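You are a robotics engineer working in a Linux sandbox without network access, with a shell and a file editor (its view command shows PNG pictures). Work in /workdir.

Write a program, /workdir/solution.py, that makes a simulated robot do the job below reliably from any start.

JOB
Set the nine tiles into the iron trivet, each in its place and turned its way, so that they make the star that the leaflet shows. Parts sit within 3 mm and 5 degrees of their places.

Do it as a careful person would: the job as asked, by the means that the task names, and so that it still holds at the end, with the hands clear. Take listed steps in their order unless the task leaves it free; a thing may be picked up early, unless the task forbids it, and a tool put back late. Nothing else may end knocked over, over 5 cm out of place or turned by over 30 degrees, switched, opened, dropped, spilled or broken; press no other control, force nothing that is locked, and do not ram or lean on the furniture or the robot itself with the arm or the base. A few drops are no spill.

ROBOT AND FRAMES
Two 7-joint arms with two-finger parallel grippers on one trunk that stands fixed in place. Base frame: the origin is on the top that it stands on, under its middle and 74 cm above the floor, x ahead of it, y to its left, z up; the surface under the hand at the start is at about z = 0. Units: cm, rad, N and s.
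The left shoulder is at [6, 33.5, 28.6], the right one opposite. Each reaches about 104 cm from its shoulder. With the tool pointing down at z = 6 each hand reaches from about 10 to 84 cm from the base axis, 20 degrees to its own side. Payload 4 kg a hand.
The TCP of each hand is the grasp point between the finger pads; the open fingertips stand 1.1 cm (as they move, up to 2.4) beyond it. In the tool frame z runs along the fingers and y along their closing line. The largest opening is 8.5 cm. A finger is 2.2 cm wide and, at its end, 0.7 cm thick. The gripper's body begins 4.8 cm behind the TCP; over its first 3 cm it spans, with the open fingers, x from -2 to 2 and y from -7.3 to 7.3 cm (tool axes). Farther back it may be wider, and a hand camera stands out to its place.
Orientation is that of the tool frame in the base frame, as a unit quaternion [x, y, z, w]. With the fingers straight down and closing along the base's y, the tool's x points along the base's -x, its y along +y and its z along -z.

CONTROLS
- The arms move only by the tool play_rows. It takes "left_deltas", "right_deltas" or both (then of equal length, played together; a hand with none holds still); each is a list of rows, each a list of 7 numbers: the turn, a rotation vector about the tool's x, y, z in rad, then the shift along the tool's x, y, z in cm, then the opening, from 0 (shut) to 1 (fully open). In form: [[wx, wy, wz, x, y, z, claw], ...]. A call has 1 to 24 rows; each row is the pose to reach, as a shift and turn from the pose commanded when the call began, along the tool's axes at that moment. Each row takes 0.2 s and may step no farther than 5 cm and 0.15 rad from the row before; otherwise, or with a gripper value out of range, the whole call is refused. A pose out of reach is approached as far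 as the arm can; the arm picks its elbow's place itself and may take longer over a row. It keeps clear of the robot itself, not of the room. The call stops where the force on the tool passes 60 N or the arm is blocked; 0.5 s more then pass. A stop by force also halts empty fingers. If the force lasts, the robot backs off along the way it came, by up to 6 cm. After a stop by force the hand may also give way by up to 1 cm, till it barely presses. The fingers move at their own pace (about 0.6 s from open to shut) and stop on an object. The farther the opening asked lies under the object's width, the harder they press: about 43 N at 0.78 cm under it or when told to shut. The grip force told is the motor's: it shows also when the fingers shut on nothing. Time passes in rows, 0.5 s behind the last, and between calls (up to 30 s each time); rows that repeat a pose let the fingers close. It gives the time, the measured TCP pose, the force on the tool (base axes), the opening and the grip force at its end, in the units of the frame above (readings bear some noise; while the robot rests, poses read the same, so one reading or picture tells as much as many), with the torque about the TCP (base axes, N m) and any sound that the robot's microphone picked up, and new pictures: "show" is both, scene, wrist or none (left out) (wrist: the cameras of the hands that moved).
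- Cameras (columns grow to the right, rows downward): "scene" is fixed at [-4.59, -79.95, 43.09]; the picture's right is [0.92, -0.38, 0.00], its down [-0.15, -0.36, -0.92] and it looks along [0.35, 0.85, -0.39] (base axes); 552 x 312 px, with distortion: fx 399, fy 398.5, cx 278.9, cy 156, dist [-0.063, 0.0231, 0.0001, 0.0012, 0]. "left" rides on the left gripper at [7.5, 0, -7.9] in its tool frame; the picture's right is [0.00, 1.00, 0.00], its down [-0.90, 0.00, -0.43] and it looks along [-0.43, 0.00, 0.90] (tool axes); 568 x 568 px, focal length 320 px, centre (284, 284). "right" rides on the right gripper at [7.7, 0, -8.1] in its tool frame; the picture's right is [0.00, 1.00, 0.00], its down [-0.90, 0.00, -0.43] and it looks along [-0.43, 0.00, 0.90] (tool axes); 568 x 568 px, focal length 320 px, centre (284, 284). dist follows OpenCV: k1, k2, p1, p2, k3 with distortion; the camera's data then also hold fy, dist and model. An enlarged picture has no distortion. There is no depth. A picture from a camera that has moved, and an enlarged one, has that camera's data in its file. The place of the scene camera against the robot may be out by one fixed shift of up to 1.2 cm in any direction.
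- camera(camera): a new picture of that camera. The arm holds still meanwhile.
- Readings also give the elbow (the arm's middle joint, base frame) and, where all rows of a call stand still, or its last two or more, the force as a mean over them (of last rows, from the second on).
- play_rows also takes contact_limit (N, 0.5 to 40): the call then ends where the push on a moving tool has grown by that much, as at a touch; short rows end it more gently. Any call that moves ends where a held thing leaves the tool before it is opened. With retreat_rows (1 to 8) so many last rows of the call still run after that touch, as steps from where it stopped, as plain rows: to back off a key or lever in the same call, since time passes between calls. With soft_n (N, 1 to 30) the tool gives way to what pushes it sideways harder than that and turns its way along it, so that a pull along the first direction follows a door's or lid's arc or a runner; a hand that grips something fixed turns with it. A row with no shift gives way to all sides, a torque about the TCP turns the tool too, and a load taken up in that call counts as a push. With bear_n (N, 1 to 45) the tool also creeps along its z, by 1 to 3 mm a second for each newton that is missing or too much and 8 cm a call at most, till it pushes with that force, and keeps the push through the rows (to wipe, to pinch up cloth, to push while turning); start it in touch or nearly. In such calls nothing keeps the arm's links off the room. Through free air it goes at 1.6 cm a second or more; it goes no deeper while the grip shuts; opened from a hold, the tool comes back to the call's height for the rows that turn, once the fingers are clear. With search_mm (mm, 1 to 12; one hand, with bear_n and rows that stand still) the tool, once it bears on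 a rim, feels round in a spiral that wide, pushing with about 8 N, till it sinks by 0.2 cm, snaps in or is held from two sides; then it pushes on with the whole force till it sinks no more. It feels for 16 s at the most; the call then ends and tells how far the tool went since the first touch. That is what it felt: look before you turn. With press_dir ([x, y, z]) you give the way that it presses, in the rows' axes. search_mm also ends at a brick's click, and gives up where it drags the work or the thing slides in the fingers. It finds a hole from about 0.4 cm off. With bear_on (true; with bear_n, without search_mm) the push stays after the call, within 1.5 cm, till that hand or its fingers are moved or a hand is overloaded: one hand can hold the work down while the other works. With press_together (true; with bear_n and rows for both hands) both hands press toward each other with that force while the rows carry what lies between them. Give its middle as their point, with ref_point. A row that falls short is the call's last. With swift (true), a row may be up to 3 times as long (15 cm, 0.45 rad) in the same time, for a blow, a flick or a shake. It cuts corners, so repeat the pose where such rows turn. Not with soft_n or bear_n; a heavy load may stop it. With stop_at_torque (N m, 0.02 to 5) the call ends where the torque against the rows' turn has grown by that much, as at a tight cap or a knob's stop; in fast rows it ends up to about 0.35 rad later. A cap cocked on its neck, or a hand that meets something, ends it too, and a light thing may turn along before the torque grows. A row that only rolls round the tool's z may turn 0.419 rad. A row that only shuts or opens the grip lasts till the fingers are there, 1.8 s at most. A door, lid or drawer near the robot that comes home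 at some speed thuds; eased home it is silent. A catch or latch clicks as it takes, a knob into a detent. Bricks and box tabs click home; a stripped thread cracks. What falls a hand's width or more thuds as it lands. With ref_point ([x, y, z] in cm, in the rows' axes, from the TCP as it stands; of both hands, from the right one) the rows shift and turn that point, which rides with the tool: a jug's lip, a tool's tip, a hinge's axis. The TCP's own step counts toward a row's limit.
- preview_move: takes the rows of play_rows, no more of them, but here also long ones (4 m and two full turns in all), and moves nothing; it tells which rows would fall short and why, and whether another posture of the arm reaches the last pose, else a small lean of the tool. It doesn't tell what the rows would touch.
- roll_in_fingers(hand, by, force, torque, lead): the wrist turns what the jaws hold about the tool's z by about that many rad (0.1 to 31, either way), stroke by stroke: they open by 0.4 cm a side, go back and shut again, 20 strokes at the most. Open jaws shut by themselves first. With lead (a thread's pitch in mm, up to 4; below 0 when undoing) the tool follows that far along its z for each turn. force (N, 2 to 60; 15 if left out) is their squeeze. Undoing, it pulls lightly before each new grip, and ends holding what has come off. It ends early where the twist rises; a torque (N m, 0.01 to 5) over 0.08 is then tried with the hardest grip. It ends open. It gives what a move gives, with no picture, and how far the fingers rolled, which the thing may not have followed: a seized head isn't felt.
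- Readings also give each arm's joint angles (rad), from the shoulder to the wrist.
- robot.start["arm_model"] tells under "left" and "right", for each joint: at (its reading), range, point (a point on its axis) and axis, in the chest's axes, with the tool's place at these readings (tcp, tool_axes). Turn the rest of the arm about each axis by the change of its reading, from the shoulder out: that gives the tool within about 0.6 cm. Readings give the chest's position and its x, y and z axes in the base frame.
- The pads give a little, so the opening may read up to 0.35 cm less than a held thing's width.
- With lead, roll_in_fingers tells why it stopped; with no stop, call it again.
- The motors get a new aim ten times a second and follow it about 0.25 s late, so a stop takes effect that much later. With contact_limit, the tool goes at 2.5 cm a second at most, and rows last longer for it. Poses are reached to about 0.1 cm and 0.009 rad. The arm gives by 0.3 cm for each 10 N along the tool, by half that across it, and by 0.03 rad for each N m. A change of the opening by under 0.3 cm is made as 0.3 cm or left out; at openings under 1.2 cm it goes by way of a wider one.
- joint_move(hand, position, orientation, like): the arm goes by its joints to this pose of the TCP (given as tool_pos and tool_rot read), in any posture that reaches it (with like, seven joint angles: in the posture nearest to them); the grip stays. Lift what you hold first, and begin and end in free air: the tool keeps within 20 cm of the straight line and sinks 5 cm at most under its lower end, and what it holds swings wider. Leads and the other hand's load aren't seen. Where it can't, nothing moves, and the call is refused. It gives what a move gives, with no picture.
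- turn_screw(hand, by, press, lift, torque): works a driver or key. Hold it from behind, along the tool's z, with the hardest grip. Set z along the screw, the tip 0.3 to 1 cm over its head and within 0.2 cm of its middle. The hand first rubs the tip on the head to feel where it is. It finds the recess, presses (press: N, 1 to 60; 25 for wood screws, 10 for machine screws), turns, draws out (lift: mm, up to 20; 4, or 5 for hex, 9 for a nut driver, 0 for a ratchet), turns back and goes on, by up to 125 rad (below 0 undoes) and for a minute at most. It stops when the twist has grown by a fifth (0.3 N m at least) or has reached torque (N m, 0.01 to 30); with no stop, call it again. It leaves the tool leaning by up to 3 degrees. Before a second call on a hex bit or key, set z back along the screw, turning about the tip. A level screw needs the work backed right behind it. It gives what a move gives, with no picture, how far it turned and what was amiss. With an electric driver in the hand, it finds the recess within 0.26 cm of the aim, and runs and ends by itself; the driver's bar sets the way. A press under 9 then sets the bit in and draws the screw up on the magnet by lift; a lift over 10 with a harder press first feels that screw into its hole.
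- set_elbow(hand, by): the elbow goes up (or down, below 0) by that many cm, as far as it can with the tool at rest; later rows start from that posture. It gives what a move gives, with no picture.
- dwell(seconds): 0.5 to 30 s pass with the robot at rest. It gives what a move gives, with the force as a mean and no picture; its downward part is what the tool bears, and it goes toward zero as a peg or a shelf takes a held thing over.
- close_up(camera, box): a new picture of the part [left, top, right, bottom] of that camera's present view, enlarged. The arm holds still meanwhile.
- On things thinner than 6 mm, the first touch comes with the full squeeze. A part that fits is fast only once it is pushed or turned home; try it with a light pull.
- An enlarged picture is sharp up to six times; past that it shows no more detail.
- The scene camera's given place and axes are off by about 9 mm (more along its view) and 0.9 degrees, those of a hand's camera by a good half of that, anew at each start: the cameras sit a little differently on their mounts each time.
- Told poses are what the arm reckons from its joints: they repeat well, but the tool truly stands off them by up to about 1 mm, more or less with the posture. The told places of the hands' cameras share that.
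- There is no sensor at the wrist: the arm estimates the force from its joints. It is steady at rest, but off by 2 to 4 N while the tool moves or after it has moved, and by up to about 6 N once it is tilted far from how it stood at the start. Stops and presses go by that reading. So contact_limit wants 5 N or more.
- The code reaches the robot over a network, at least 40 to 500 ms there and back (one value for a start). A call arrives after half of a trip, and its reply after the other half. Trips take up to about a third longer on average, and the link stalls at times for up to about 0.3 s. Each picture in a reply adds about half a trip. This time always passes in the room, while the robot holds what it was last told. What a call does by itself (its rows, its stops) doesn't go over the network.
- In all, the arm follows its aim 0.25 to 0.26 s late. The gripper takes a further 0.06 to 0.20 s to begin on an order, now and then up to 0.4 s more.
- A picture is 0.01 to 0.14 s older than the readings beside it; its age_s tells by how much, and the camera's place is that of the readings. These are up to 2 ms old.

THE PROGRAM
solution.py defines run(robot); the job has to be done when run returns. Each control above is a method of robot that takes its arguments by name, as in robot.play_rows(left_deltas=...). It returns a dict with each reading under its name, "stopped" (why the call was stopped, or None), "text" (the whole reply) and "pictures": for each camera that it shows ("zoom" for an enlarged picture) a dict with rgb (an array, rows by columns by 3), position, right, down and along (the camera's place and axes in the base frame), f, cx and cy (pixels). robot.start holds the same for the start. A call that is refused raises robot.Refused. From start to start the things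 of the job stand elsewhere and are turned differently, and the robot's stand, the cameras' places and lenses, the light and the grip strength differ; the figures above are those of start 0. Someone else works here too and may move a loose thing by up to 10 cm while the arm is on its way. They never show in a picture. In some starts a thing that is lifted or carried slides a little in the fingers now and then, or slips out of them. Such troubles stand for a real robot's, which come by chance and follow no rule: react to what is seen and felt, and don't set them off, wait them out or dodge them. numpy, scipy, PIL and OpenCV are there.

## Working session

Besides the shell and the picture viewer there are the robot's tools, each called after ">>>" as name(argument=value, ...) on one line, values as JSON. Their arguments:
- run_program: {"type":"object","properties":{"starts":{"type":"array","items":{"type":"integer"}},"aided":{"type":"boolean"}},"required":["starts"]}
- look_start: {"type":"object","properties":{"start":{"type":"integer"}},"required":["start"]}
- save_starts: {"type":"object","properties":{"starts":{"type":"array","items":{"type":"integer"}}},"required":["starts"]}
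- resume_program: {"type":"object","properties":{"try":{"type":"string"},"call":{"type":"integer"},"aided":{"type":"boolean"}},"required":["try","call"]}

Start 0 reads:
t: 0.0
left_tool_pos: [41.82, 19.1, 32.84]
left_tool_rot: [0.0, 1.0, 0.001, 0.0]
left_wrist_force: [0.0, 0.0, 0.0]
left_wrist_torque: [0.0, 0.0, 0.0]
left_gripper_width: 8.51
left_grasp_force: 0.1
left_joint angles: [-0.051, 0.22, -0.525, 1.573, 0.113, 1.381, 2.656]
left_elbow: [14.92, 34.12, 69.71]
right_tool_pos: [48.99, -23.6, 32.36]
right_tool_rot: [0.001, 1.0, 0.0, 0.0]
right_wrist_force: [0.0, 0.0, 0.0]
right_wrist_torque: [0.0, 0.0, 0.0]
right_gripper_width: 8.51
right_grasp_force: 0.1
right_joint angles: [-0.475, 0.555, -1.182, 1.4, 0.51, 1.517, 2.463]
right_elbow: [24.8, -43.72, 64.7]
chest position: [0.0, -0.0, 28.56]
chest axes: [[1.0, -0.0002, 0.0], [0.0002, 1.0, 0.0], [0.0, 0.0, 1.0]]
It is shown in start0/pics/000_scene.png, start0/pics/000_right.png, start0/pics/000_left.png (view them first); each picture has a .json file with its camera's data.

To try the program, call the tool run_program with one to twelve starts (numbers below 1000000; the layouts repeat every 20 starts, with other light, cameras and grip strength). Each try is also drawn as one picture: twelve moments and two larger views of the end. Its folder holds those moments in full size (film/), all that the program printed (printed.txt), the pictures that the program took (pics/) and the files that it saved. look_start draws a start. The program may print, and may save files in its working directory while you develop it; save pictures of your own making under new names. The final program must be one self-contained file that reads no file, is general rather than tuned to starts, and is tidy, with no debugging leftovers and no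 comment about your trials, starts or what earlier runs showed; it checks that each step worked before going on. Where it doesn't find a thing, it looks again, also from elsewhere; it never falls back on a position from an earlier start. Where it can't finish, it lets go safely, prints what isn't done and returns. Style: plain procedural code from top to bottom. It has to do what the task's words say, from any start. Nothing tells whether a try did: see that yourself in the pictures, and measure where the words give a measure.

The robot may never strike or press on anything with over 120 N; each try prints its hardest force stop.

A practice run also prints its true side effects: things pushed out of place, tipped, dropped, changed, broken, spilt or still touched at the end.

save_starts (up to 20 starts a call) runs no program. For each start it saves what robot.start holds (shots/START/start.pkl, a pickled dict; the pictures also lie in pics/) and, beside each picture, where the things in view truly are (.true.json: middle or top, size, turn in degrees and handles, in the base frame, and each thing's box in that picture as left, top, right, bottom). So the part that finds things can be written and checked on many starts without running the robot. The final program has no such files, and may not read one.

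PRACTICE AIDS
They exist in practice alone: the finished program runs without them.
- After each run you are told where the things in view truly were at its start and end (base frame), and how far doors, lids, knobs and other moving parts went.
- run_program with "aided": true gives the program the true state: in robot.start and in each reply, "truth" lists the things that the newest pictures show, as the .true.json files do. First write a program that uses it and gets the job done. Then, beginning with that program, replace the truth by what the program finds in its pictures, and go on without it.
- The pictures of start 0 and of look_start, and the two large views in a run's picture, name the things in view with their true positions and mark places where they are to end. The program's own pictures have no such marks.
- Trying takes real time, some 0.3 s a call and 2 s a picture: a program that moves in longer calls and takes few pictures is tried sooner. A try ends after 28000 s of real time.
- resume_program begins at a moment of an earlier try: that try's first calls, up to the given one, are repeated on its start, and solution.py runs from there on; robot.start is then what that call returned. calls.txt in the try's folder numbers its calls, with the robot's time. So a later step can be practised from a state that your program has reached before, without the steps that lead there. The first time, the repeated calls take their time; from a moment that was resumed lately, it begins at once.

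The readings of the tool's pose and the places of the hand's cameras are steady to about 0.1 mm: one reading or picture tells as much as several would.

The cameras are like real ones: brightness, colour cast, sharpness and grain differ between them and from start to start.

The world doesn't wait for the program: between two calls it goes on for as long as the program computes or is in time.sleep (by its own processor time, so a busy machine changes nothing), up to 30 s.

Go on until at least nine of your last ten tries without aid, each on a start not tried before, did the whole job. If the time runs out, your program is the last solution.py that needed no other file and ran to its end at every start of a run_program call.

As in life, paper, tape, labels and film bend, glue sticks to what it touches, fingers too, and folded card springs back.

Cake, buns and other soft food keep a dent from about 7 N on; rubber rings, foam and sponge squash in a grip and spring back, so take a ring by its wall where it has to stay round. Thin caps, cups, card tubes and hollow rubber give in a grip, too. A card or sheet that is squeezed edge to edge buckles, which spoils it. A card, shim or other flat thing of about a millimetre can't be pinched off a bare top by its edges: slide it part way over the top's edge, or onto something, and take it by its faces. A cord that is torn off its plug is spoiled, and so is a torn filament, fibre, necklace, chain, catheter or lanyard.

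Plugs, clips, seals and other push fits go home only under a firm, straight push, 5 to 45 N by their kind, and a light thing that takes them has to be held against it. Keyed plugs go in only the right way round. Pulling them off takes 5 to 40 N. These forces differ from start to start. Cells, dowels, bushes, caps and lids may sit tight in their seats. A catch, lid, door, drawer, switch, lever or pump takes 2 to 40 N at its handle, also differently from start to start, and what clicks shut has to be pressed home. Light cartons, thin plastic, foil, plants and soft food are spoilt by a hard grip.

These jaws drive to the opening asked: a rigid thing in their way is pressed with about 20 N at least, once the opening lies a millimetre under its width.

```bash
cd /workdir; ls -laR . | head -50; cat start0/pics/*.json; nproc; free -g; python3 -c "import cv2, scipy, numpy; print(cv2.__version__, scipy.__version__, numpy.__version__)"
```

```text
.:
total 16
drwxr-xr-x  4 agent agent 4096 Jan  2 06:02 .
drwxr-xr-x 22 root  root  4096 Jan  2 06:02 ..
drwxr-xr-x  2 agent agent 4096 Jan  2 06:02 pics
drwxr-xr-x  3 agent agent 4096 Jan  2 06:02 start0

./pics:
total 8
drwxr-xr-x 2 agent agent 4096 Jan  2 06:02 .
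drwxr-xr-x 4 agent agent 4096 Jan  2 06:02 ..

./start0:
total 12
drwxr-xr-x 3 agent agent 4096 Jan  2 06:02 .
drwxr-xr-x 4 agent agent 4096 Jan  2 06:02 ..
drwxr-xr-x 2 agent agent 4096 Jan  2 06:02 pics

./start0/pics:
total 1128
drwxr-xr-x 2 agent agent   4096 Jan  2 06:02 .
drwxr-xr-x 3 agent agent   4096 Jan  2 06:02 ..
-rw-r--r-- 1 agent agent    192 Jan  1  1970 000_left.json
-rw-r--r-- 1 agent agent 434147 Jan  1  1970 000_left.png
-rw-r--r-- 1 agent agent    193 Jan  1  1970 000_right.json
-rw-r--r-- 1 agent agent 396005 Jan  1  1970 000_right.png
-rw-r--r-- 1 agent agent    273 Jan  1  1970 000_scene.json
-rw-r--r-- 1 agent agent 302857 Jan  1  1970 000_scene.png
{"position": [34.19, 19.18, 40.7], "right": [-0.0006, 1.0, 0.0013], "down": [0.9033, -0.0001, 0.4291], "along": [0.4291, 0.0015, -0.9033], "f": 320.2, "cx": 284.0, "cy": 284.0, "age_s": 0.033}{"position": [41.41, -23.58, 40.68], "right": [0.0023, 1.0, 0.0013], "down": [0.9027, -0.0026, 0.4302], "along": [0.4302, 0.0001, -0.9027], "f": 320.2, "cx": 284.0, "cy": 284.0, "age_s": 0.045}{"position": [-4.59, -79.95, 43.09], "right": [0.9243, -0.3817, 0.0], "down": [-0.1486, -0.3598, -0.9211], "along": [0.3516, 0.8514, -0.3893], "f": 399.0, "cx": 278.9, "cy": 156.0, "fy": 398.5, "dist": [-0.063, 0.0231, 0.0001, 0.0012, 0], "model": "radial", "age_s": 0.072}2
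               total        used        free      shared  buff/cache   available
Mem:               3           0           3           0           0           3
Swap:              0           0           0
4.12.0 1.16.1 2.3.5
```

View /workdir/start0/pics/000_scene.png

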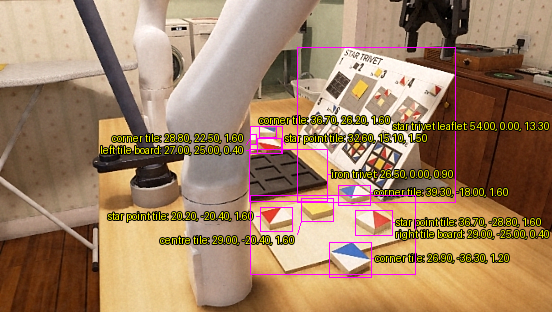

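View /workdir/start0/pics/000_right.png

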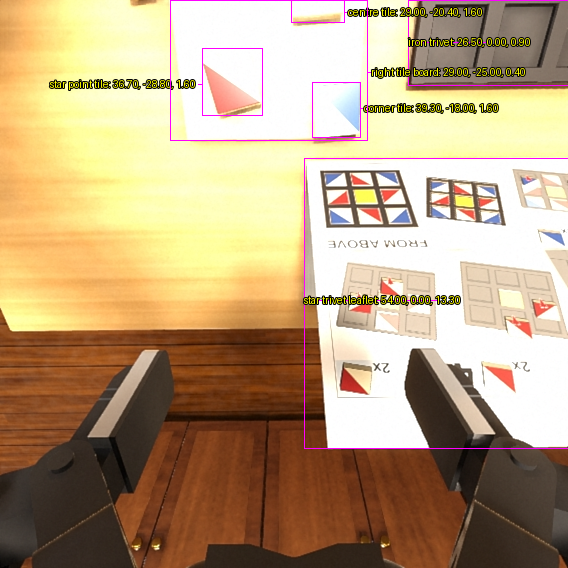

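View /workdir/start0/pics/000_left.png

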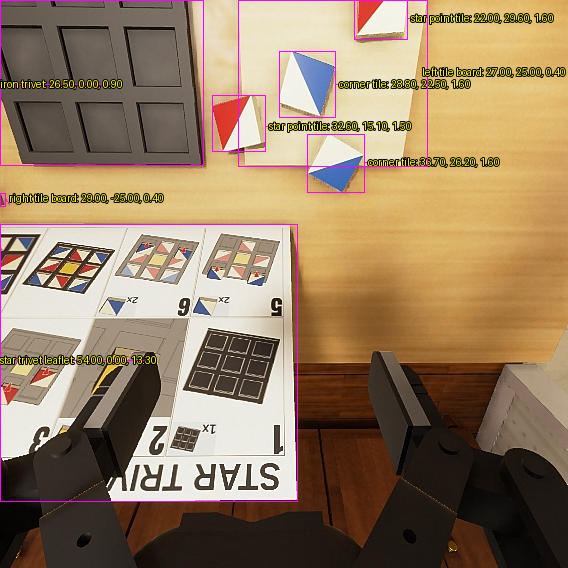

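>>> save_starts(starts=[0,1,2,3,4,5,6,7,8,9,10,11,12,13,14,15,16,17,18,19])

```text
shots/0: start.pkl, pics/000_scene.true.json, pics/000_right.true.json, pics/000_left.true.json
shots/1: start.pkl, pics/000_scene.true.json, pics/000_right.true.json, pics/000_left.true.json
shots/2: start.pkl, pics/000_scene.true.json, pics/000_right.true.json, pics/000_left.true.json
shots/3: start.pkl, pics/000_scene.true.json, pics/000_right.true.json, pics/000_left.true.json
shots/4: start.pkl, pics/000_scene.true.json, pics/000_right.true.json, pics/000_left.true.json
shots/5: start.pkl, pics/000_scene.true.json, pics/000_right.true.json, pics/000_left.true.json
shots/6: start.pkl, pics/000_scene.true.json, pics/000_right.true.json, pics/000_left.true.json
shots/7: start.pkl, pics/000_scene.true.json, pics/000_right.true.json, pics/000_left.true.json
shots/8: start.pkl, pics/000_scene.true.json, pics/000_right.true.json, pics/000_left.true.json
shots/9: start.pkl, pics/000_scene.true.json, pics/000_right.true.json, pics/000_left.true.json
shots/10: start.pkl, pics/000_scene.true.json, pics/000_right.true.json, pics/000_left.true.json
shots/11: start.pkl, pics/000_scene.true.json, pics/000_right.true.json, pics/000_left.true.json
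shots/12: start.pkl, pics/000_scene.true.json, pics/000_right.true.json, pics/000_left.true.json
shots/13: start.pkl, pics/000_scene.true.json, pics/000_right.true.json, pics/000_left.true.json
shots/14: start.pkl, pics/000_scene.true.json, pics/000_right.true.json, pics/000_left.true.json
shots/15: start.pkl, pics/000_scene.true.json, pics/000_right.true.json, pics/000_left.true.json
shots/16: start.pkl, pics/000_scene.true.json, pics/000_right.true.json, pics/000_left.true.json
shots/17: start.pkl, pics/000_scene.true.json, pics/000_right.true.json, pics/000_left.true.json
shots/18: start.pkl, pics/000_scene.true.json, pics/000_right.true.json, pics/000_left.true.json
shots/19: start.pkl, pics/000_scene.true.json, pics/000_right.true.json, pics/000_left.true.json
```

>>> look_start(start=1)

```text
t: 0.0
left_tool_pos: [40.86, 21.18, 27.81]
left_tool_rot: [0.0, 1.0, 0.0, 0.001]
left_wrist_force: [0.0, 0.0, 0.0]
left_wrist_torque: [0.0, 0.0, 0.0]
left_gripper_width: 8.51
left_grasp_force: 0.0
left_joint angles: [-0.162, 0.225, -0.597, 1.744, 0.134, 1.213, 2.674]
left_elbow: [14.8, 35.1, 69.7]
right_tool_pos: [43.48, -14.98, 27.69]
right_tool_rot: [0.0, 1.0, -0.001, 0.0]
right_wrist_force: [0.0, 0.0, 0.0]
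right_wrist_torque: [0.0, 0.0, 0.0]
right_gripper_width: 8.51
right_grasp_force: 0.1
right_joint angles: [-0.056, 0.368, -0.702, 1.6, 0.248, 1.265, 2.452]
right_elbow: [20.71, -34.5, 68.01]
chest position: [-0.01, 0.0, 28.57]
chest axes: [[1.0, -0.0002, 0.0], [0.0002, 1.0, 0.0], [0.0, 0.0, 1.0]]
pictures: runs/002_start1/pics/000_scene.png, runs/002_start1/pics/000_right.png, runs/002_start1/pics/000_left.png
```

```bash
cd /workdir; ls shots/0 shots/0/pics; cat shots/0/pics/000_scene.true.json; echo; cat shots/0/pics/000_left.true.json; python3 -c "
import pickle
d=pickle.load(open('shots/0/start.pkl','rb'))
for k,v in d.items():
    if k=='pictures':
        for c,p in v.items(): print(c,{a:(b.shape if hasattr(b,'shape') and b.ndim>1 else b) for a,b in p.items()})
    else: print(k,repr(v))
"
```

```text
shots/0:
pics
start.pkl

shots/0/pics:
000_left.json
000_left.png
000_left.true.json
000_right.json
000_right.png
000_right.true.json
000_scene.json
000_scene.png
000_scene.true.json
{"time_s": 0.0, "things": [{"name": "iron trivet", "centre": [26.5, 0.0, 0.9], "size": [20.9, 20.9, 1.7], "yaw": -90.0, "tilt": 0, "foot_top_z": [0.0, 1.7], "box": [249, 149, 327, 201]}, {"name": "centre tile", "centre": [29.0, -20.4, 1.6], "size": [4.8, 4.8, 1.5], "yaw": -87.0, "tilt": 0, "foot_top_z": [0.8, 2.3], "box": [301, 198, 333, 221]}, {"name": "star point tile", "centre": [22.0, 29.6, 1.6], "size": [4.8, 4.8, 1.5], "yaw": 4.0, "tilt": 0, "foot_top_z": [0.8, 2.3]}, {"name": "corner tile", "centre": [28.8, 22.5, 1.6], "size": [4.8, 4.8, 1.5], "yaw": -106.0, "tilt": 0, "foot_top_z": [0.8, 2.3], "box": [250, 134, 256, 144]}, {"name": "star point tile", "centre": [32.6, 15.1, 1.5], "size": [4.8, 4.8, 1.5], "yaw": 12.0, "tilt": 15, "foot_top_z": [0.0, 2.9], "box": [257, 138, 281, 153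]}, {"name": "corner tile", "centre": [26.9, -36.3, 1.2], "size": [4.8, 4.8, 1.5], "yaw": -170.0, "tilt": 10, "foot_top_z": [0.0, 2.5], "box": [329, 242, 371, 277]}, {"name": "star point tile", "centre": [20.2, -20.4, 1.6], "size": [4.8, 4.8, 1.5], "yaw": -88.0, "tilt": 0, "foot_top_z": [0.8, 2.3], "box": [260, 207, 292, 231]}, {"name": "corner tile", "centre": [36.7, 26.2, 1.6], "size": [4.8, 4.8, 1.5], "yaw": 153.0, "tilt": 0, "foot_top_z": [0.8, 2.3], "box": [259, 126, 276, 137]}, {"name": "star point tile", "centre": [36.7, -28.8, 1.6], "size": [4.8, 4.8, 1.5], "yaw": 103.0, "tilt": 0, "foot_top_z": [0.8, 2.3], "box": [355, 210, 392, 235]}, {"name": "corner tile", "centre": [39.3, -18.0, 1.6], "size": [4.8, 4.8, 1.5], "yaw": -86.0, "tilt": 0, "foot_top_z": [0.8, 2.3], "box": [338, 185, 370, 205]}, {"name": "star trivet leaflet", "centre": [54.0, 0.0, 13.3], "size": [42.0, 19.3, 26.5], "yaw": -90.0, "tilt": 0, "foot_top_z": [0.0, 26.5], "box": [297, 47, 455, 202]}, {"name": "left tile board", "centre": [27.0, 25.0, 0.4], "size": [19.0, 20.0, 0.8], "yaw": -90.0, "tilt": 0, "foot_top_z": [0.0, 0.8], "box": [250, 126, 282, 153]}, {"name": "right tile board", "centre": [29.0, -25.0, 0.4], "size": [19.0, 26.0, 0.8], "yaw": -90.0, "tilt": 0, "foot_top_z": [0.0, 0.8], "box": [250, 195, 415, 274]}]}
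{"time_s": 0.0, "things": [{"name": "iron trivet", "centre": [26.5, 0.0, 0.9], "size": [20.9, 20.9, 1.7], "yaw": -90.0, "tilt": 0, "foot_top_z": [0.0, 1.7], "box": [0, 0, 203, 165]}, {"name": "centre tile", "centre": [29.0, -20.4, 1.6], "size": [4.8, 4.8, 1.5], "yaw": -87.0, "tilt": 0, "foot_top_z": [0.8, 2.3]}, {"name": "star point tile", "centre": [22.0, 29.6, 1.6], "size": [4.8, 4.8, 1.5], "yaw": 4.0, "tilt": 0, "foot_top_z": [0.8, 2.3], "box": [354, 0, 407, 39]}, {"name": "corner tile", "centre": [28.8, 22.5, 1.6], "size": [4.8, 4.8, 1.5], "yaw": -106.0, "tilt": 0, "foot_top_z": [0.8, 2.3], "box": [279, 51, 335, 117]}, {"name": "star point tile", "centre": [32.6, 15.1, 1.5], "size": [4.8, 4.8, 1.5], "yaw": 12.0, "tilt": 15, "foot_top_z": [0.0, 2.9], "box": [212, 95, 265, 151]}, {"name": "corner tile", "centre": [26.9, -36.3, 1.2], "size": [4.8, 4.8, 1.5], "yaw": -170.0, "tilt": 10, "foot_top_z": [0.0, 2.5]}, {"name": "star point tile", "centre": [20.2, -20.4, 1.6], "size": [4.8, 4.8, 1.5], "yaw": -88.0, "tilt": 0, "foot_top_z": [0.8, 2.3]}, {"name": "corner tile", "centre": [36.7, 26.2, 1.6], "size": [4.8, 4.8, 1.5], "yaw": 153.0, "tilt": 0, "foot_top_z": [0.8, 2.3], "box": [307, 134, 364, 192]}, {"name": "star point tile", "centre": [36.7, -28.8, 1.6], "size": [4.8, 4.8, 1.5], "yaw": 103.0, "tilt": 0, "foot_top_z": [0.8, 2.3]}, {"name": "corner tile", "centre": [39.3, -18.0, 1.6], "size": [4.8, 4.8, 1.5], "yaw": -86.0, "tilt": 0, "foot_top_z": [0.8, 2.3]}, {"name": "star trivet leaflet", "centre": [54.0, 0.0, 13.3], "size": [42.0, 19.3, 26.5], "yaw": -90.0, "tilt": 0, "foot_top_z": [0.0, 26.5], "box": [0, 224, 297, 501]}, {"name": "left tile board", "centre": [27.0, 25.0, 0.4], "size": [19.0, 20.0, 0.8], "yaw": -90.0, "tilt": 0, "foot_top_z": [0.0, 0.8], "box": [238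, 0, 427, 166]}, {"name": "right tile board", "centre": [29.0, -25.0, 0.4], "size": [19.0, 26.0, 0.8], "yaw": -90.0, "tilt": 0, "foot_top_z": [0.0, 0.8], "box": [0, 193, 5, 206]}]}stopped None
text 't: 0.0\nleft_tool_pos: [41.82, 19.1, 32.84]\nleft_tool_rot: [0.0, 1.0, 0.001, 0.0]\nleft_wrist_force: [0.0, 0.0, 0.0]\nleft_wrist_torque: [0.0, 0.0, 0.0]\nleft_gripper_width: 8.51\nleft_grasp_force: 0.1\nleft_joint angles: [-0.051, 0.22, -0.525, 1.573, 0.113, 1.381, 2.656]\nleft_elbow: [14.92, 34.12, 69.71]\nright_tool_pos: [48.99, -23.6, 32.36]\nright_tool_rot: [0.001, 1.0, 0.0, 0.0]\nright_wrist_force: [0.0, 0.0, 0.0]\nright_wrist_torque: [0.0, 0.0, 0.0]\nright_gripper_width: 8.51\nright_grasp_force: 0.1\nright_joint angles: [-0.475, 0.555, -1.182, 1.4, 0.51, 1.517, 2.463]\nright_elbow: [24.8, -43.72, 64.7]\nchest position: [0.0, -0.0, 28.56]\nchest axes: [[1.0, -0.0002, 0.0], [0.0002, 1.0, 0.0], [0.0, 0.0, 1.0]]'
t 0.0
left_tool_pos [41.82, 19.1, 32.84]
left_tool_rot [0.0, 1.0, 0.001, 0.0]
left_wrist_force [0.0, 0.0, 0.0]
left_wrist_torque [0.0, 0.0, 0.0]
left_gripper_width 8.51
left_grasp_force 0.1
left_joint angles [-0.051, 0.22, -0.525, 1.573, 0.113, 1.381, 2.656]
left_elbow [14.92, 34.12, 69.71]
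right_tool_pos [48.99, -23.6, 32.36]
right_tool_rot [0.001, 1.0, 0.0, 0.0]
right_wrist_force [0.0, 0.0, 0.0]
right_wrist_torque [0.0, 0.0, 0.0]
right_gripper_width 8.51
right_grasp_force 0.1
right_joint angles [-0.475, 0.555, -1.182, 1.4, 0.51, 1.517, 2.463]
right_elbow [24.8, -43.72, 64.7]
chest position [0.0, -0.0, 28.56]
chest axes [[1.0, -0.0002, 0.0], [0.0002, 1.0, 0.0], [0.0, 0.0, 1.0]]
scene {'position': array([ -4.59, -79.95,  43.09]), 'right': array([ 0.9243, -0.3817,  0.    ]), 'down': array([-0.1486, -0.3598, -0.9211]), 'along': array([ 0.3516,  0.8514, -0.3893]), 'f': 399.0, 'cx': 278.9, 'cy': 156.0, 'fy': 398.5, 'dist': array([-0.063 ,  0.0231,  0.0001,  0.0012,  0.    ]), 'model': 'radial', 'age_s': 0.072, 'rgb': (312, 552, 3)}
right {'position': array([ 41.41, -23.58,  40.68]), 'right': array([0.0023, 1.    , 0.0013]), 'down': array([ 0.9027, -0.0026,  0.4302]), 'along': array([ 4.302e-01,  1.000e-04, -9.027e-01]), 'f': 320.2, 'cx': 284.0, 'cy': 284.0, 'age_s': 0.045, 'rgb': (568, 568, 3)}
left {'position': array([34.19, 19.18, 40.7 ]), 'right': array([-6.0e-04,  1.0e+00,  1.3e-03]), 'down': array([ 9.033e-01, -1.000e-04,  4.291e-01]), 'along': array([ 0.4291,  0.0015, -0.9033]), 'f': 320.2, 'cx': 284.0, 'cy': 284.0, 'age_s': 0.033, 'rgb': (568, 568, 3)}
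arm_model {'left': {'at': [-0.05114, 0.22061, -0.52587, 1.57202, 0.11275, 1.38021, 2.65552], 'range': [[-3.05433, 3.05433], [-2.19911, 2.19911], [-3.05433, 3.05433], [0.03491, 2.53073], [-3.05433, 3.05433], [-2.04204, 2.04204], [-3.05433, 3.05433]], 'point': [[6.0, 33.0, -12.83], [5.97, 33.54, 0.0], [10.54, 34.41, 20.53], [14.85, 34.08, 41.13], [32.66, 23.96, 37.23], [41.85, 19.09, 35.22], [41.84, 19.1, 18.47]], 'axis': [[0.0, 0.0, -1.0], [-0.0511, 0.9987, 0.0], [0.2185, 0.0112, 0.9758], [0.4449, 0.8888, -0.1098], [0.8683, -0.4581, -0.1903], [0.4668, 0.8844, 0.0007], [-0.0004, 0.001, -1.0]], 'slides': [False, False, False, False, False, False, False], 'tcp': [41.83, 19.11, 4.27], 'tool_axes': [[-1.0, -0.0004, 0.0004], [-0.0004, 1.0, 0.001], [-0.0004, 0.001, -1.0]]}, 'right': {'at': [-0.47421, 0.55501, -1.18141, 1.40028, 0.50999, 1.51704, 2.46318], 'range': [[-3.05433, 3.05433], [-2.19911, 2.19911], [-3.05433, 3.05433], [0.03491, 2.53073], [-3.05433, 3.05433], [-2.04204, 2.04204], [-3.05433, 3.05433]], 'point': [[6.0, -33.0, -12.83], [5.75, -33.48, 0.0], [15.33, -39.11, 17.88], [24.85, -43.73, 36.08], [40.75, -30.25, 35.28], [48.99, -23.62, 34.72], [48.99, -23.6, 17.98]], 'axis': [[0.0, 0.0, 1.0], [0.4566, 0.8897, 0.0], [-0.4688, 0.2406, -0.8499], [-0.5261, 0.6968, 0.4875], [-0.7788, -0.6251, 0.053], [-0.6259, 0.7799, 0.0], [-0.0006, -0.0005, 1.0]], 'slides': [False, False, False, False, False, False, False], 'tcp': [49.0, -23.59, 3.77], 'tool_axes': [[-1.0, 0.0021, -0.0006], [0.0021, 1.0, 0.0005], [0.0006, 0.0005, -1.0]]}}
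```

```bash
cd /workdir; mkdir -p tmp; python3 -c "
from PIL import Image
for cam,name in (('scene','s'),):
    W,H=552,312
    for part in range(2):
        im=Image.new('RGB',(W*3,H*4))
        for i in range(10):
            im.paste(Image.open(f'shots/{part*10+i}/pics/000_{cam}.png').resize((W,H)),((i%3)*W,(i//3)*H))
        im.save(f'tmp/scene{part}.png')
for part in range(4):
    im=Image.new('RGB',(400*4,400*3))
    for i in range(5):
        for j,c in enumerate(('right','left')):
            k=i*2+j
            im.paste(Image.open(f'shots/{part*5+i}/pics/000_{c}.png').resize((400,400)),((k%4)*400,(k//4)*400))
    im.save(f'tmp/wr{part}.png')
"
```

```text
(no output)
```

View /workdir/tmp/scene0.png

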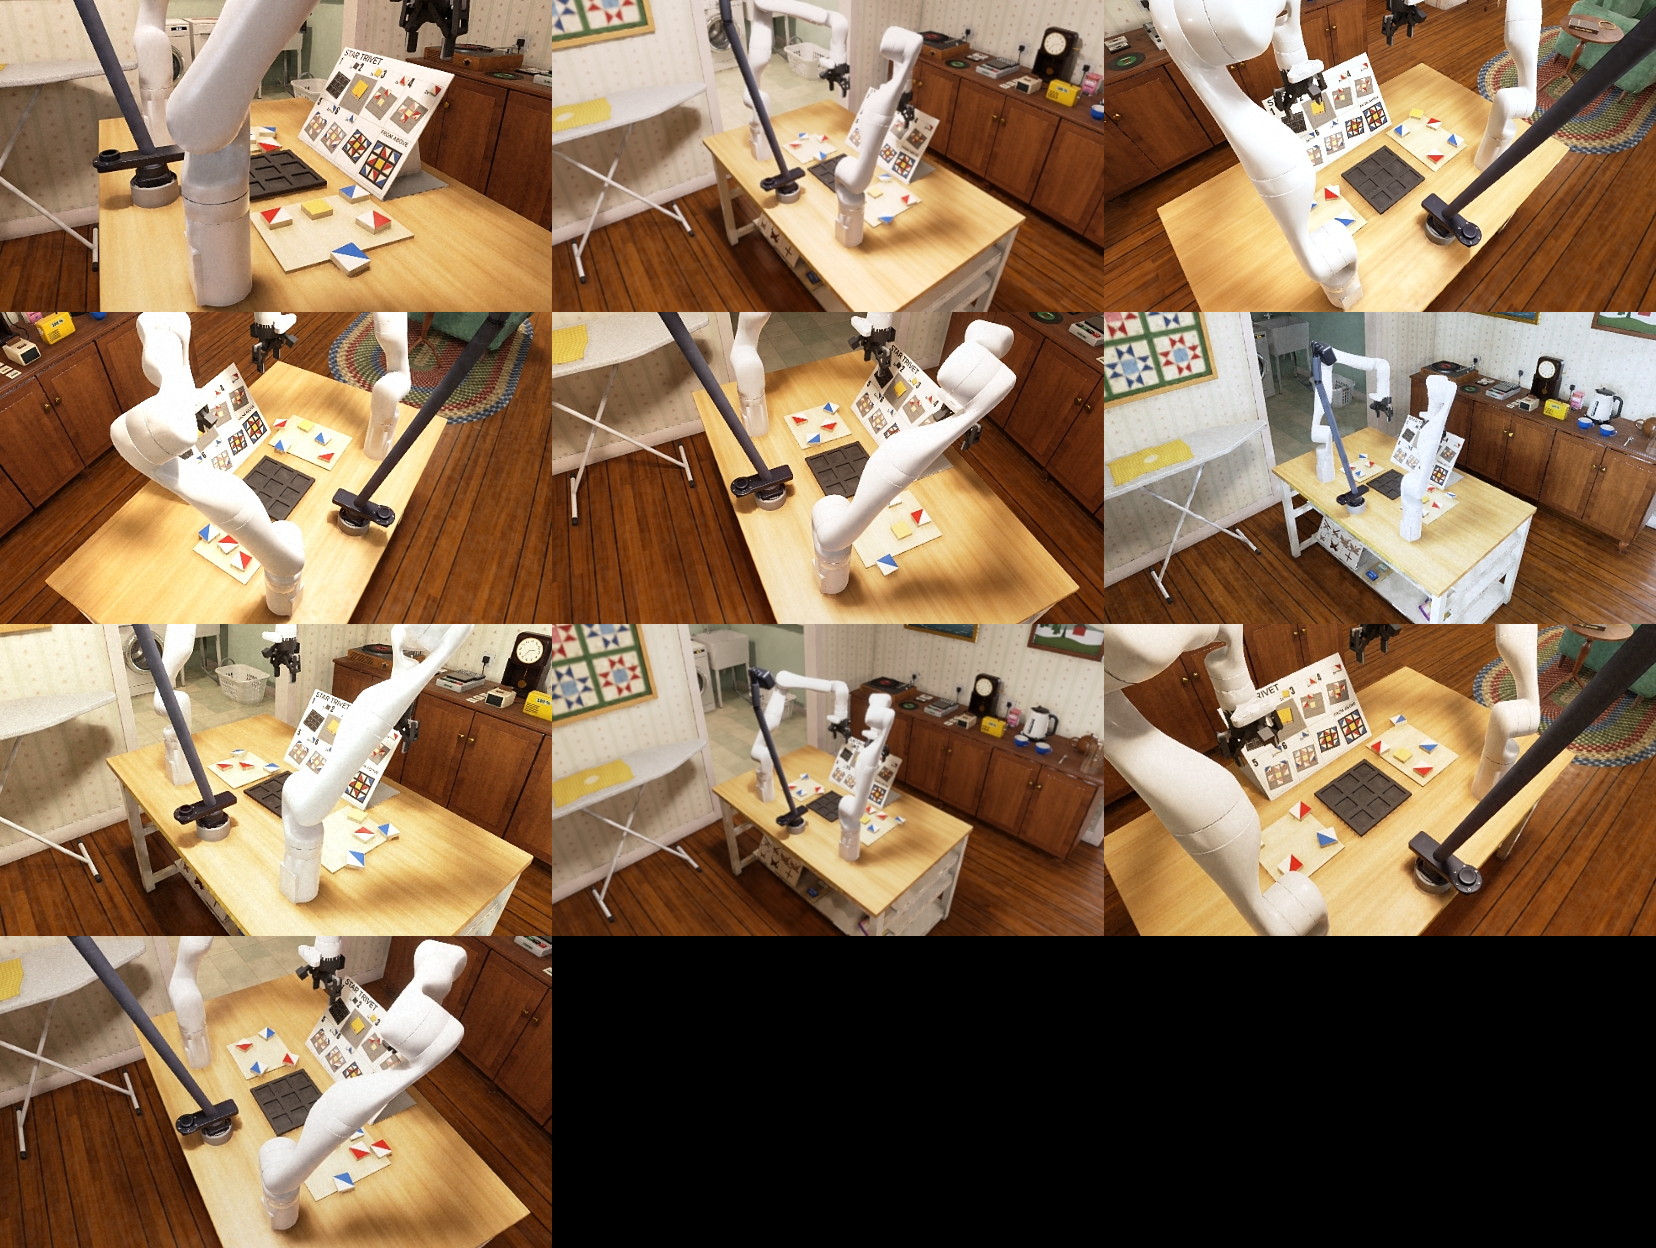

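View /workdir/tmp/wr0.png

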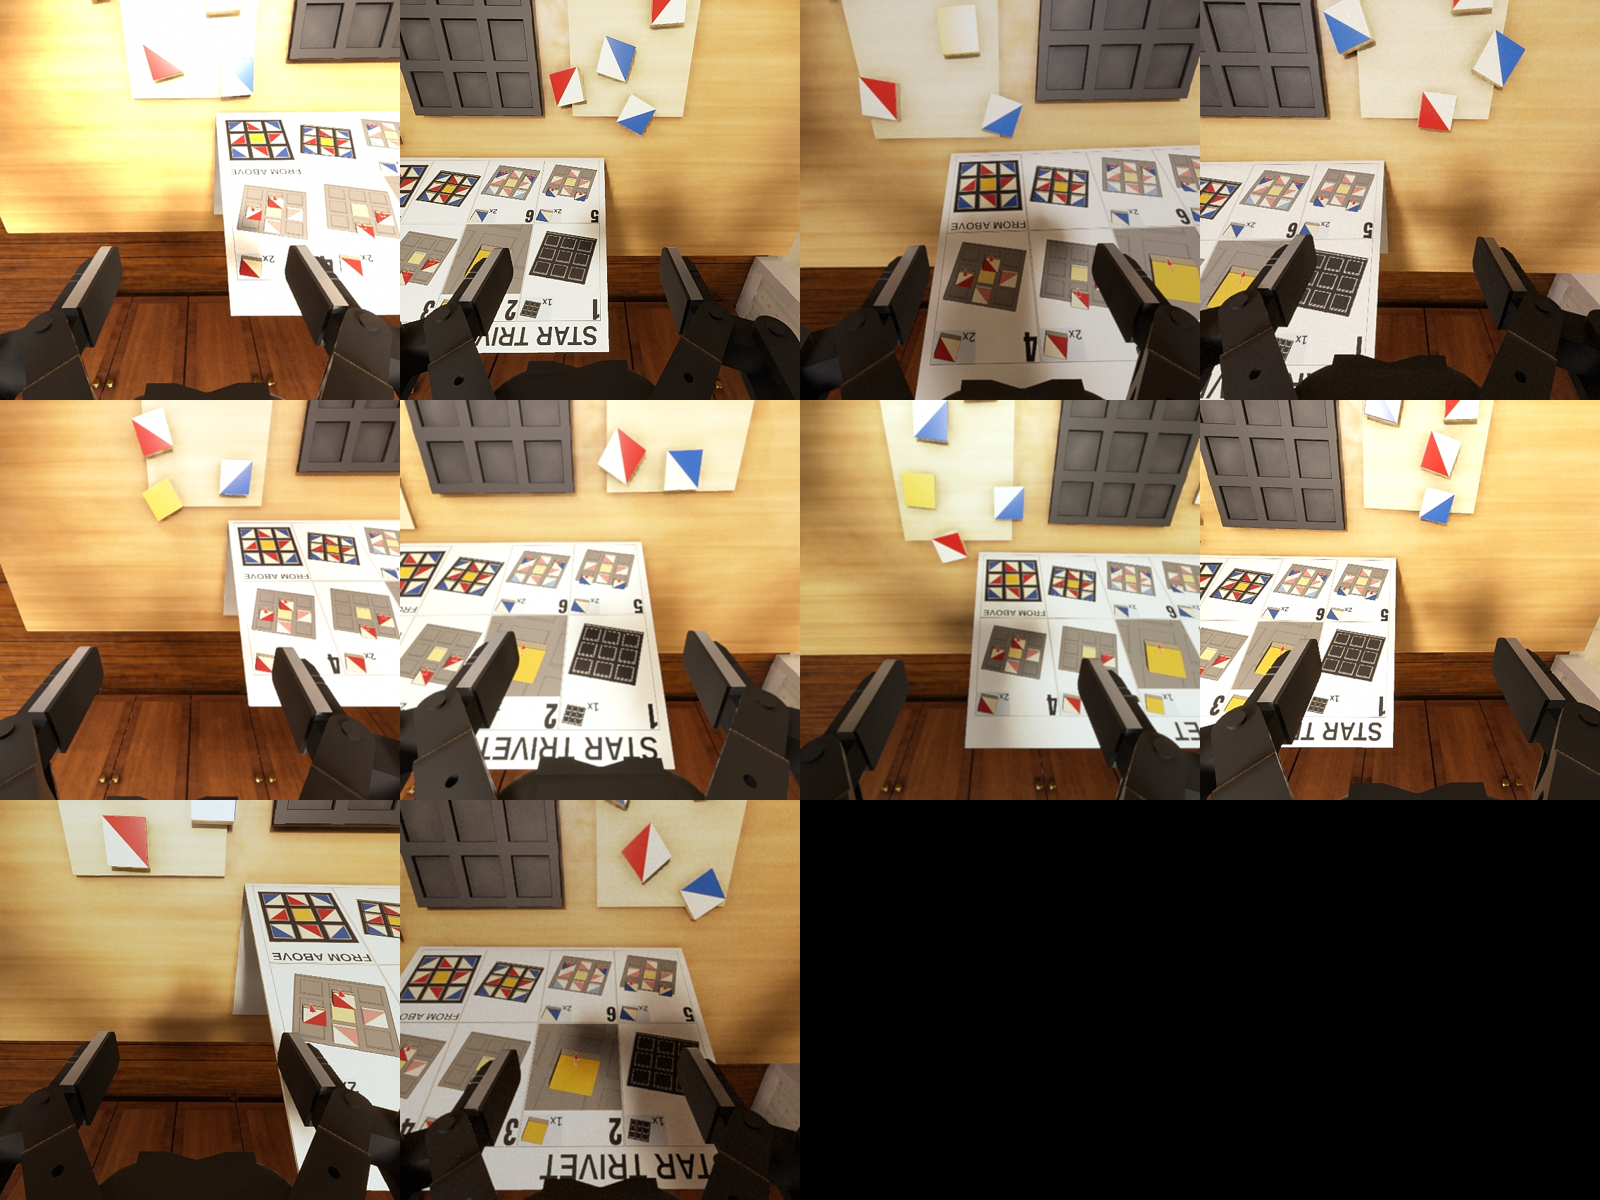

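```bash
cd /workdir; python3 -c "
import json,pickle
for s in range(20):
    d=json.load(open(f'shots/{s}/pics/000_scene.true.json'))
    st=pickle.load(open(f'shots/{s}/start.pkl','rb'))
    print('---',s,st['left_tool_pos'],st['right_tool_pos'],st['chest position'],st['chest axes'][0])
    ts=[]
    for t in d['things']:
        if t['name'].endswith('tile'):
            ts.append('%s(%.0f,%.0f,y%d,t%d)'%(t['name'][:2],t['centre'][0],t['centre'][1],t['yaw'],t['tilt']))
        else: print('  ',t['name'],t['centre'],t['size'],t['yaw'])
    print('  ',' '.join(ts))
"
```

```text
--- 0 [41.82, 19.1, 32.84] [48.99, -23.6, 32.36] [0.0, -0.0, 28.56] [1.0, -0.0002, 0.0]
   iron trivet [26.5, 0.0, 0.9] [20.9, 20.9, 1.7] -90.0
   star trivet leaflet [54.0, 0.0, 13.3] [42.0, 19.3, 26.5] -90.0
   left tile board [27.0, 25.0, 0.4] [19.0, 20.0, 0.8] -90.0
   right tile board [29.0, -25.0, 0.4] [19.0, 26.0, 0.8] -90.0
   ce(29,-20,y-87,t0) st(22,30,y4,t0) co(29,22,y-106,t0) st(33,15,y12,t15) co(27,-36,y-170,t10) st(20,-20,y-88,t0) co(37,26,y153,t0) st(37,-29,y103,t0) co(39,-18,y-86,t0)
--- 1 [40.86, 21.18, 27.81] [43.48, -14.98, 27.69] [-0.01, 0.0, 28.57] [1.0, -0.0002, 0.0]
   iron trivet [26.5, 0.0, 0.9] [20.9, 20.9, 1.7] -90.0
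   star trivet leaflet [53.6, -2.0, 13.3] [42.0, 19.3, 26.5] -89.0
   left tile board [27.0, 25.0, 0.4] [19.0, 20.0, 0.8] -90.0
   right tile board [29.0, -25.0, 0.4] [19.0, 26.0, 0.8] -90.0
   ce(29,-20,y-87,t0) st(22,30,y4,t0) co(26,15,y110,t13) st(36,26,y84,t0) co(22,-34,y15,t0) co(30,34,y-115,t0) st(36,-32,y-100,t0) co(39,-15,y162,t15)
--- 2 [43.71, 14.37, 29.95] [47.39, -26.59, 34.88] [0.0, -0.01, 28.59] [1.0, -0.0002, 0.0]
   iron trivet [26.5, 0.0, 0.9] [20.9, 20.9, 1.7] -90.0
   star trivet leaflet [54.0, 0.0, 13.3] [42.0, 19.3, 26.5] -90.0
   left tile board [26.9, 24.7, 0.4] [19.0, 20.0, 0.8] -90.0
   right tile board [29.0, -25.0, 0.4] [19.0, 26.0, 0.8] -90.0
   ce(41,-32,y-61,t0) co(22,20,y-93,t0) st(33,17,y-122,t0) co(20,-32,y-172,t0) st(20,-20,y-88,t0) co(34,26,y-88,t0) st(32,-33,y106,t0) co(38,-20,y178,t0)
--- 3 [40.68, 21.44, 34.71] [42.15, -18.32, 34.29] [-0.02, -0.0, 28.59] [1.0, 0.0, 0.0]
   iron trivet [29.0, 1.4, 0.9] [20.9, 20.9, 1.7] -92.0
   star trivet leaflet [54.2, -0.7, 13.3] [42.0, 19.3, 26.5] -91.0
   right tile board [29.0, -25.0, 0.4] [19.0, 26.0, 0.8] -90.0
   left tile board [26.7, 25.1, 0.4] [19.0, 20.0, 0.8] -93.0
   ce(34,-30,y174,t0) st(22,30,y1,t0) co(22,19,y77,t0) st(29,27,y72,t0) co(25,-27,y173,t0) st(20,-20,y-88,t0) co(36,27,y167,t0) st(43,-26,y-76,t12) co(36,-16,y-179,t0)
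--- 4 [43.21, 15.69, 28.66] [51.1, -18.59, 24.38] [-0.01, -0.0, 28.58] [1.0, 0.0, 0.0]
   iron trivet [26.5, 0.0, 0.9] [20.9, 20.9, 1.7] -90.0
   star trivet leaflet [52.6, 8.0, 13.3] [42.0, 19.3, 26.5] -91.0
   right tile board [29.0, -25.0, 0.4] [19.0, 26.0, 0.8] -90.0
   left tile board [27.0, 25.0, 0.4] [19.0, 20.0, 0.8] -90.0
   ce(31,-28,y1,t0) st(22,30,y4,t0) co(22,18,y68,t0) st(30,22,y40,t0) co(22,-36,y-175,t11) co(35,30,y-55,t0) st(39,-27,y-92,t0) co(34,-17,y-91,t0)
--- 5 [46.37, 28.29, 26.22] [44.46, -11.58, 28.54] [-0.01, -0.01, 28.57] [1.0, -0.0002, 0.0]
   iron trivet [27.9, 1.6, 0.9] [20.9, 20.9, 1.7] -90.0
   star trivet leaflet [54.1, -0.4, 13.3] [42.0, 19.3, 26.5] -91.0
   left tile board [25.8, 25.2, 0.4] [19.0, 20.0, 0.8] -90.0
   right tile board [29.0, -25.0, 0.4] [19.0, 26.0, 0.8] -90.0
   ce(29,-20,y-87,t0) st(21,30,y4,t0) co(21,21,y-93,t0) st(32,25,y101,t0) co(20,-27,y-85,t0) st(30,-29,y-64,t0) co(35,34,y-42,t0) st(39,-16,y10,t0) co(42,-28,y-2,t19)
--- 6 [47.41, 26.46, 31.98] [49.48, -22.52, 24.38] [0.0, 0.01, 28.57] [1.0, -0.0002, 0.0]
   iron trivet [29.5, 1.7, 0.9] [20.9, 20.9, 1.7] -86.0
   star trivet leaflet [53.5, 0.7, 13.3] [42.0, 19.3, 26.5] -90.0
   right tile board [29.0, -25.0, 0.4] [19.0, 26.0, 0.8] -90.0
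   left tile board [27.0, 25.0, 0.4] [19.0, 20.0, 0.8] -90.0
   ce(39,-22,y-73,t0) st(22,30,y4,t0) co(35,17,y-177,t0) st(29,25,y-15,t0) co(24,-35,y135,t12) co(32,35,y-162,t13) st(34,-30,y-177,t0) co(41,-33,y-103,t0)
--- 7 [51.39, 17.81, 27.1] [43.11, -16.0, 32.37] [-0.01, 0.01, 28.59] [1.0, 0.0, 0.0]
   iron trivet [26.5, 0.0, 0.9] [20.9, 20.9, 1.7] -90.0
   star trivet leaflet [54.0, 0.0, 13.3] [42.0, 19.3, 26.5] -90.0
   right tile board [29.4, -26.4, 0.4] [19.0, 26.0, 0.8] -90.0
   left tile board [27.0, 25.0, 0.4] [19.0, 20.0, 0.8] -90.0
   ce(30,-22,y-87,t0) st(22,30,y4,t0) co(22,20,y-93,t0) st(31,15,y-116,t14) co(27,-30,y-86,t0) st(39,-26,y2,t0) co(35,32,y62,t0) st(38,-18,y-104,t0) co(43,-35,y-78,t15)
--- 8 [42.7, 16.84, 26.21] [47.92, -25.7, 32.43] [0.01, 0.01, 28.57] [1.0, -0.0002, 0.0]
   iron trivet [31.5, -5.0, 0.9] [20.9, 20.9, 1.7] -90.0
   left tile board [32.0, 20.0, 0.4] [19.0, 20.0, 0.8] -90.0
   star trivet leaflet [59.0, -5.0, 13.3] [42.0, 19.3, 26.5] -90.0
   right tile board [34.0, -30.0, 0.4] [19.0, 26.0, 0.8] -90.0
   ce(34,-25,y-87,t0) st(27,25,y4,t0) co(27,12,y-114,t0) st(39,12,y7,t0) co(31,-35,y-89,t0) st(25,-25,y-88,t0) co(40,28,y-179,t0) st(42,-23,y175,t0) co(48,-38,y-22,t13)
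--- 9 [44.14, 12.81, 29.89] [50.45, -20.3, 27.83] [0.01, 0.0, 28.58] [1.0, -0.0002, 0.0]
   iron trivet [26.5, 0.0, 0.9] [20.9, 20.9, 1.7] -90.0
   star trivet leaflet [53.8, 1.0, 13.3] [42.0, 19.3, 26.5] -90.0
   right tile board [29.0, -25.0, 0.4] [19.0, 26.0, 0.8] -90.0
   left tile board [27.0, 25.0, 0.4] [19.0, 20.0, 0.8] -90.0
   st(23,31,y26,t0) co(23,17,y-57,t0) st(35,16,y-48,t0) co(26,-33,y171,t0) st(42,-29,y-180,t0) co(33,32,y108,t0) st(36,-27,y0,t0) co(38,-20,y178,t0)
--- 10 [54.32, -0.6, 32.66] [45.07, -43.15, 26.19] [-0.01, 0.0, 28.57] [1.0, 0.0004, 0.0]
   iron trivet [37.1, -18.4, 0.9] [20.9, 20.9, 1.7] -45.0
   star trivet leaflet [55.8, -0.7, 13.3] [42.0, 19.3, 26.5] -45.0
   right tile board [55.9, -36.0, 0.4] [19.0, 26.0, 0.8] -45.0
   ce(53,-33,y-42,t0) st(12,-2,y49,t0) co(22,-9,y72,t0) st(32,-1,y-77,t13) co(58,-46,y-1,t0) st(68,-31,y36,t0) co(21,11,y-6,t12) st(66,-41,y49,t14) co(58,-23,y-127,t0)
--- 11 [41.67, 19.35, 30.69] [49.18, -23.17, 24.29] [-0.01, 0.0, 28.57] [1.0, -0.0002, 0.0]
   iron trivet [26.5, 0.0, 0.9] [20.9, 20.9, 1.7] -90.0
   star trivet leaflet [54.4, -0.3, 13.3] [42.0, 19.3, 26.5] -89.0
   right tile board [29.0, -25.0, 0.4] [19.0, 26.0, 0.8] -90.0
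   left tile board [26.7, 25.6, 0.4] [19.0, 20.0, 0.8] -92.0
   st(22,30,y2,t0) co(24,18,y60,t0) st(37,23,y-168,t14) co(24,-42,y-24,t0) st(20,-20,y-88,t0) co(34,36,y-101,t14) st(38,-31,y-167,t0) co(39,-18,y160,t0)
--- 12 [41.09, 20.65, 33.77] [49.75, -21.94, 24.96] [0.01, -0.01, 28.59] [1.0, -0.0002, 0.0]
   iron trivet [26.5, 0.0, 0.9] [20.9, 20.9, 1.7] -90.0
   star trivet leaflet [54.0, 0.0, 13.3] [42.0, 19.3, 26.5] -90.0
   right tile board [29.0, -25.0, 0.4] [19.0, 26.0, 0.8] -90.0
   left tile board [27.0, 25.0, 0.4] [19.0, 20.0, 0.8] -90.0
   ce(29,-20,y-87,t0) st(22,30,y4,t0) co(25,19,y100,t0) st(33,15,y-101,t15) co(24,-36,y-142,t10) st(40,-17,y58,t0) co(30,28,y45,t0) st(33,-28,y-120,t0) co(42,-29,y-121,t13)
--- 13 [41.78, 19.26, 26.56] [47.97, -25.49, 25.08] [-0.0, 0.01, 28.59] [1.0, 0.0, 0.0]
   iron trivet [26.5, 0.0, 0.9] [20.9, 20.9, 1.7] -90.0
   star trivet leaflet [54.0, -1.1, 13.3] [42.0, 19.3, 26.5] -88.0
   left tile board [27.0, 25.0, 0.4] [19.0, 20.0, 0.8] -90.0
   right tile board [29.0, -25.0, 0.4] [19.0, 26.0, 0.8] -90.0
   ce(29,-20,y-87,t0) st(24,32,y-86,t0) co(24,17,y1,t0) st(35,16,y161,t0) co(25,-32,y94,t0) st(41,-26,y96,t0) co(34,31,y60,t0) st(34,-30,y-177,t0) co(37,-19,y-15,t0)
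--- 14 [39.27, 23.99, 33.2] [43.61, -14.66, 24.35] [0.0, -0.01, 28.59] [1.0, -0.0002, 0.0]
   iron trivet [26.5, 0.0, 0.9] [20.9, 20.9, 1.7] -90.0
   star trivet leaflet [53.9, 0.5, 13.3] [42.0, 19.3, 26.5] -89.0
   right tile board [29.0, -25.0, 0.4] [19.0, 26.0, 0.8] -90.0
   left tile board [27.0, 25.0, 0.4] [19.0, 20.0, 0.8] -90.0
   ce(29,-20,y-87,t0) st(22,30,y4,t0) co(22,18,y157,t0) st(30,36,y9,t12) co(25,-33,y-138,t0) co(29,29,y90,t0) st(42,-33,y-147,t0) co(38,-20,y178,t0)
--- 15 [47.95, 25.61, 31.18] [47.96, -25.61, 24.47] [-0.01, -0.0, 28.58] [1.0, -0.0002, 0.0]
   iron trivet [28.6, 0.9, 0.9] [20.9, 20.9, 1.7] -89.0
   right tile board [29.0, -25.0, 0.4] [19.0, 26.0, 0.8] -90.0
   star trivet leaflet [54.0, 0.0, 13.3] [42.0, 19.3, 26.5] -90.0
   left tile board [26.8, 25.2, 0.4] [19.0, 20.0, 0.8] -92.0
   ce(29,-20,y-87,t0) st(22,30,y2,t0) co(22,21,y-95,t0) st(29,20,y106,t0) co(23,-39,y-142,t0) st(20,-20,y-88,t0) co(32,33,y95,t0) st(38,-33,y-44,t0) co(37,-17,y-36,t0)
--- 16 [43.34, 15.4, 29.04] [47.91, -25.68, 31.29] [0.0, 0.0, 28.58] [1.0, -0.0002, 0.0]
   iron trivet [26.5, 0.0, 0.9] [20.9, 20.9, 1.7] -90.0
   star trivet leaflet [54.0, 1.8, 13.3] [42.0, 19.3, 26.5] -88.0
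   left tile board [27.0, 25.0, 0.4] [19.0, 20.0, 0.8] -90.0
   right tile board [29.0, -25.0, 0.4] [19.0, 26.0, 0.8] -90.0
   ce(35,-22,y150,t0) st(22,30,y4,t0) co(22,20,y-93,t0) st(30,17,y-16,t0) co(21,-42,y58,t0) st(20,-20,y-88,t0) co(34,26,y28,t0) st(34,-30,y-177,t0) co(40,-31,y-179,t0)
--- 17 [49.93, 21.42, 24.89] [50.04, -21.22, 30.19] [0.0, -0.02, 28.58] [1.0, -0.0002, 0.0]
   iron trivet [31.5, 5.0, 0.9] [20.9, 20.9, 1.7] -90.0
   star trivet leaflet [59.0, 5.0, 13.3] [42.0, 19.3, 26.5] -90.0
   left tile board [33.1, 29.2, 0.4] [19.0, 20.0, 0.8] -90.0
   right tile board [34.0, -20.0, 0.4] [19.0, 26.0, 0.8] -90.0
   ce(34,-15,y-87,t0) st(28,34,y4,t0) co(28,22,y-153,t0) st(37,20,y-113,t0) co(29,-28,y180,t0) st(45,-29,y92,t0) co(41,34,y-5,t0) st(39,-25,y-177,t0) co(42,-18,y-79,t0)
--- 18 [43.43, 15.1, 29.33] [49.43, -22.61, 27.01] [0.0, -0.01, 28.59] [1.0, -0.0002, 0.0]
   iron trivet [26.5, 0.0, 0.9] [20.9, 20.9, 1.7] -90.0
   star trivet leaflet [50.4, 9.0, 13.3] [42.0, 19.3, 26.5] -96.0
   right tile board [29.0, -25.0, 0.4] [19.0, 26.0, 0.8] -90.0
   left tile board [27.0, 25.0, 0.4] [19.0, 20.0, 0.8] -90.0
   ce(29,-20,y-87,t0) st(22,30,y4,t0) co(25,16,y-74,t0) st(24,23,y-84,t0) co(22,-36,y-145,t10) st(40,-29,y179,t0) co(30,32,y-18,t0) st(32,-28,y-158,t0) co(38,-20,y178,t0)
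--- 19 [43.84, 13.93, 30.57] [45.23, -30.15, 33.15] [-0.01, -0.01, 28.58] [1.0, -0.0002, 0.0]
   iron trivet [26.5, 0.0, 0.9] [20.9, 20.9, 1.7] -90.0
   star trivet leaflet [51.8, 12.3, 13.3] [42.0, 19.3, 26.5] -85.0
   right tile board [29.0, -25.0, 0.4] [19.0, 26.0, 0.8] -90.0
   left tile board [25.5, 25.3, 0.4] [19.0, 20.0, 0.8] -87.0
   ce(29,-20,y-87,t0) st(20,30,y7,t0) co(24,23,y73,t0) st(28,15,y94,t17) co(26,-35,y-109,t12) st(41,-34,y-22,t0) co(34,34,y64,t0) st(34,-30,y-177,t0) co(38,-20,y178,t0)
```

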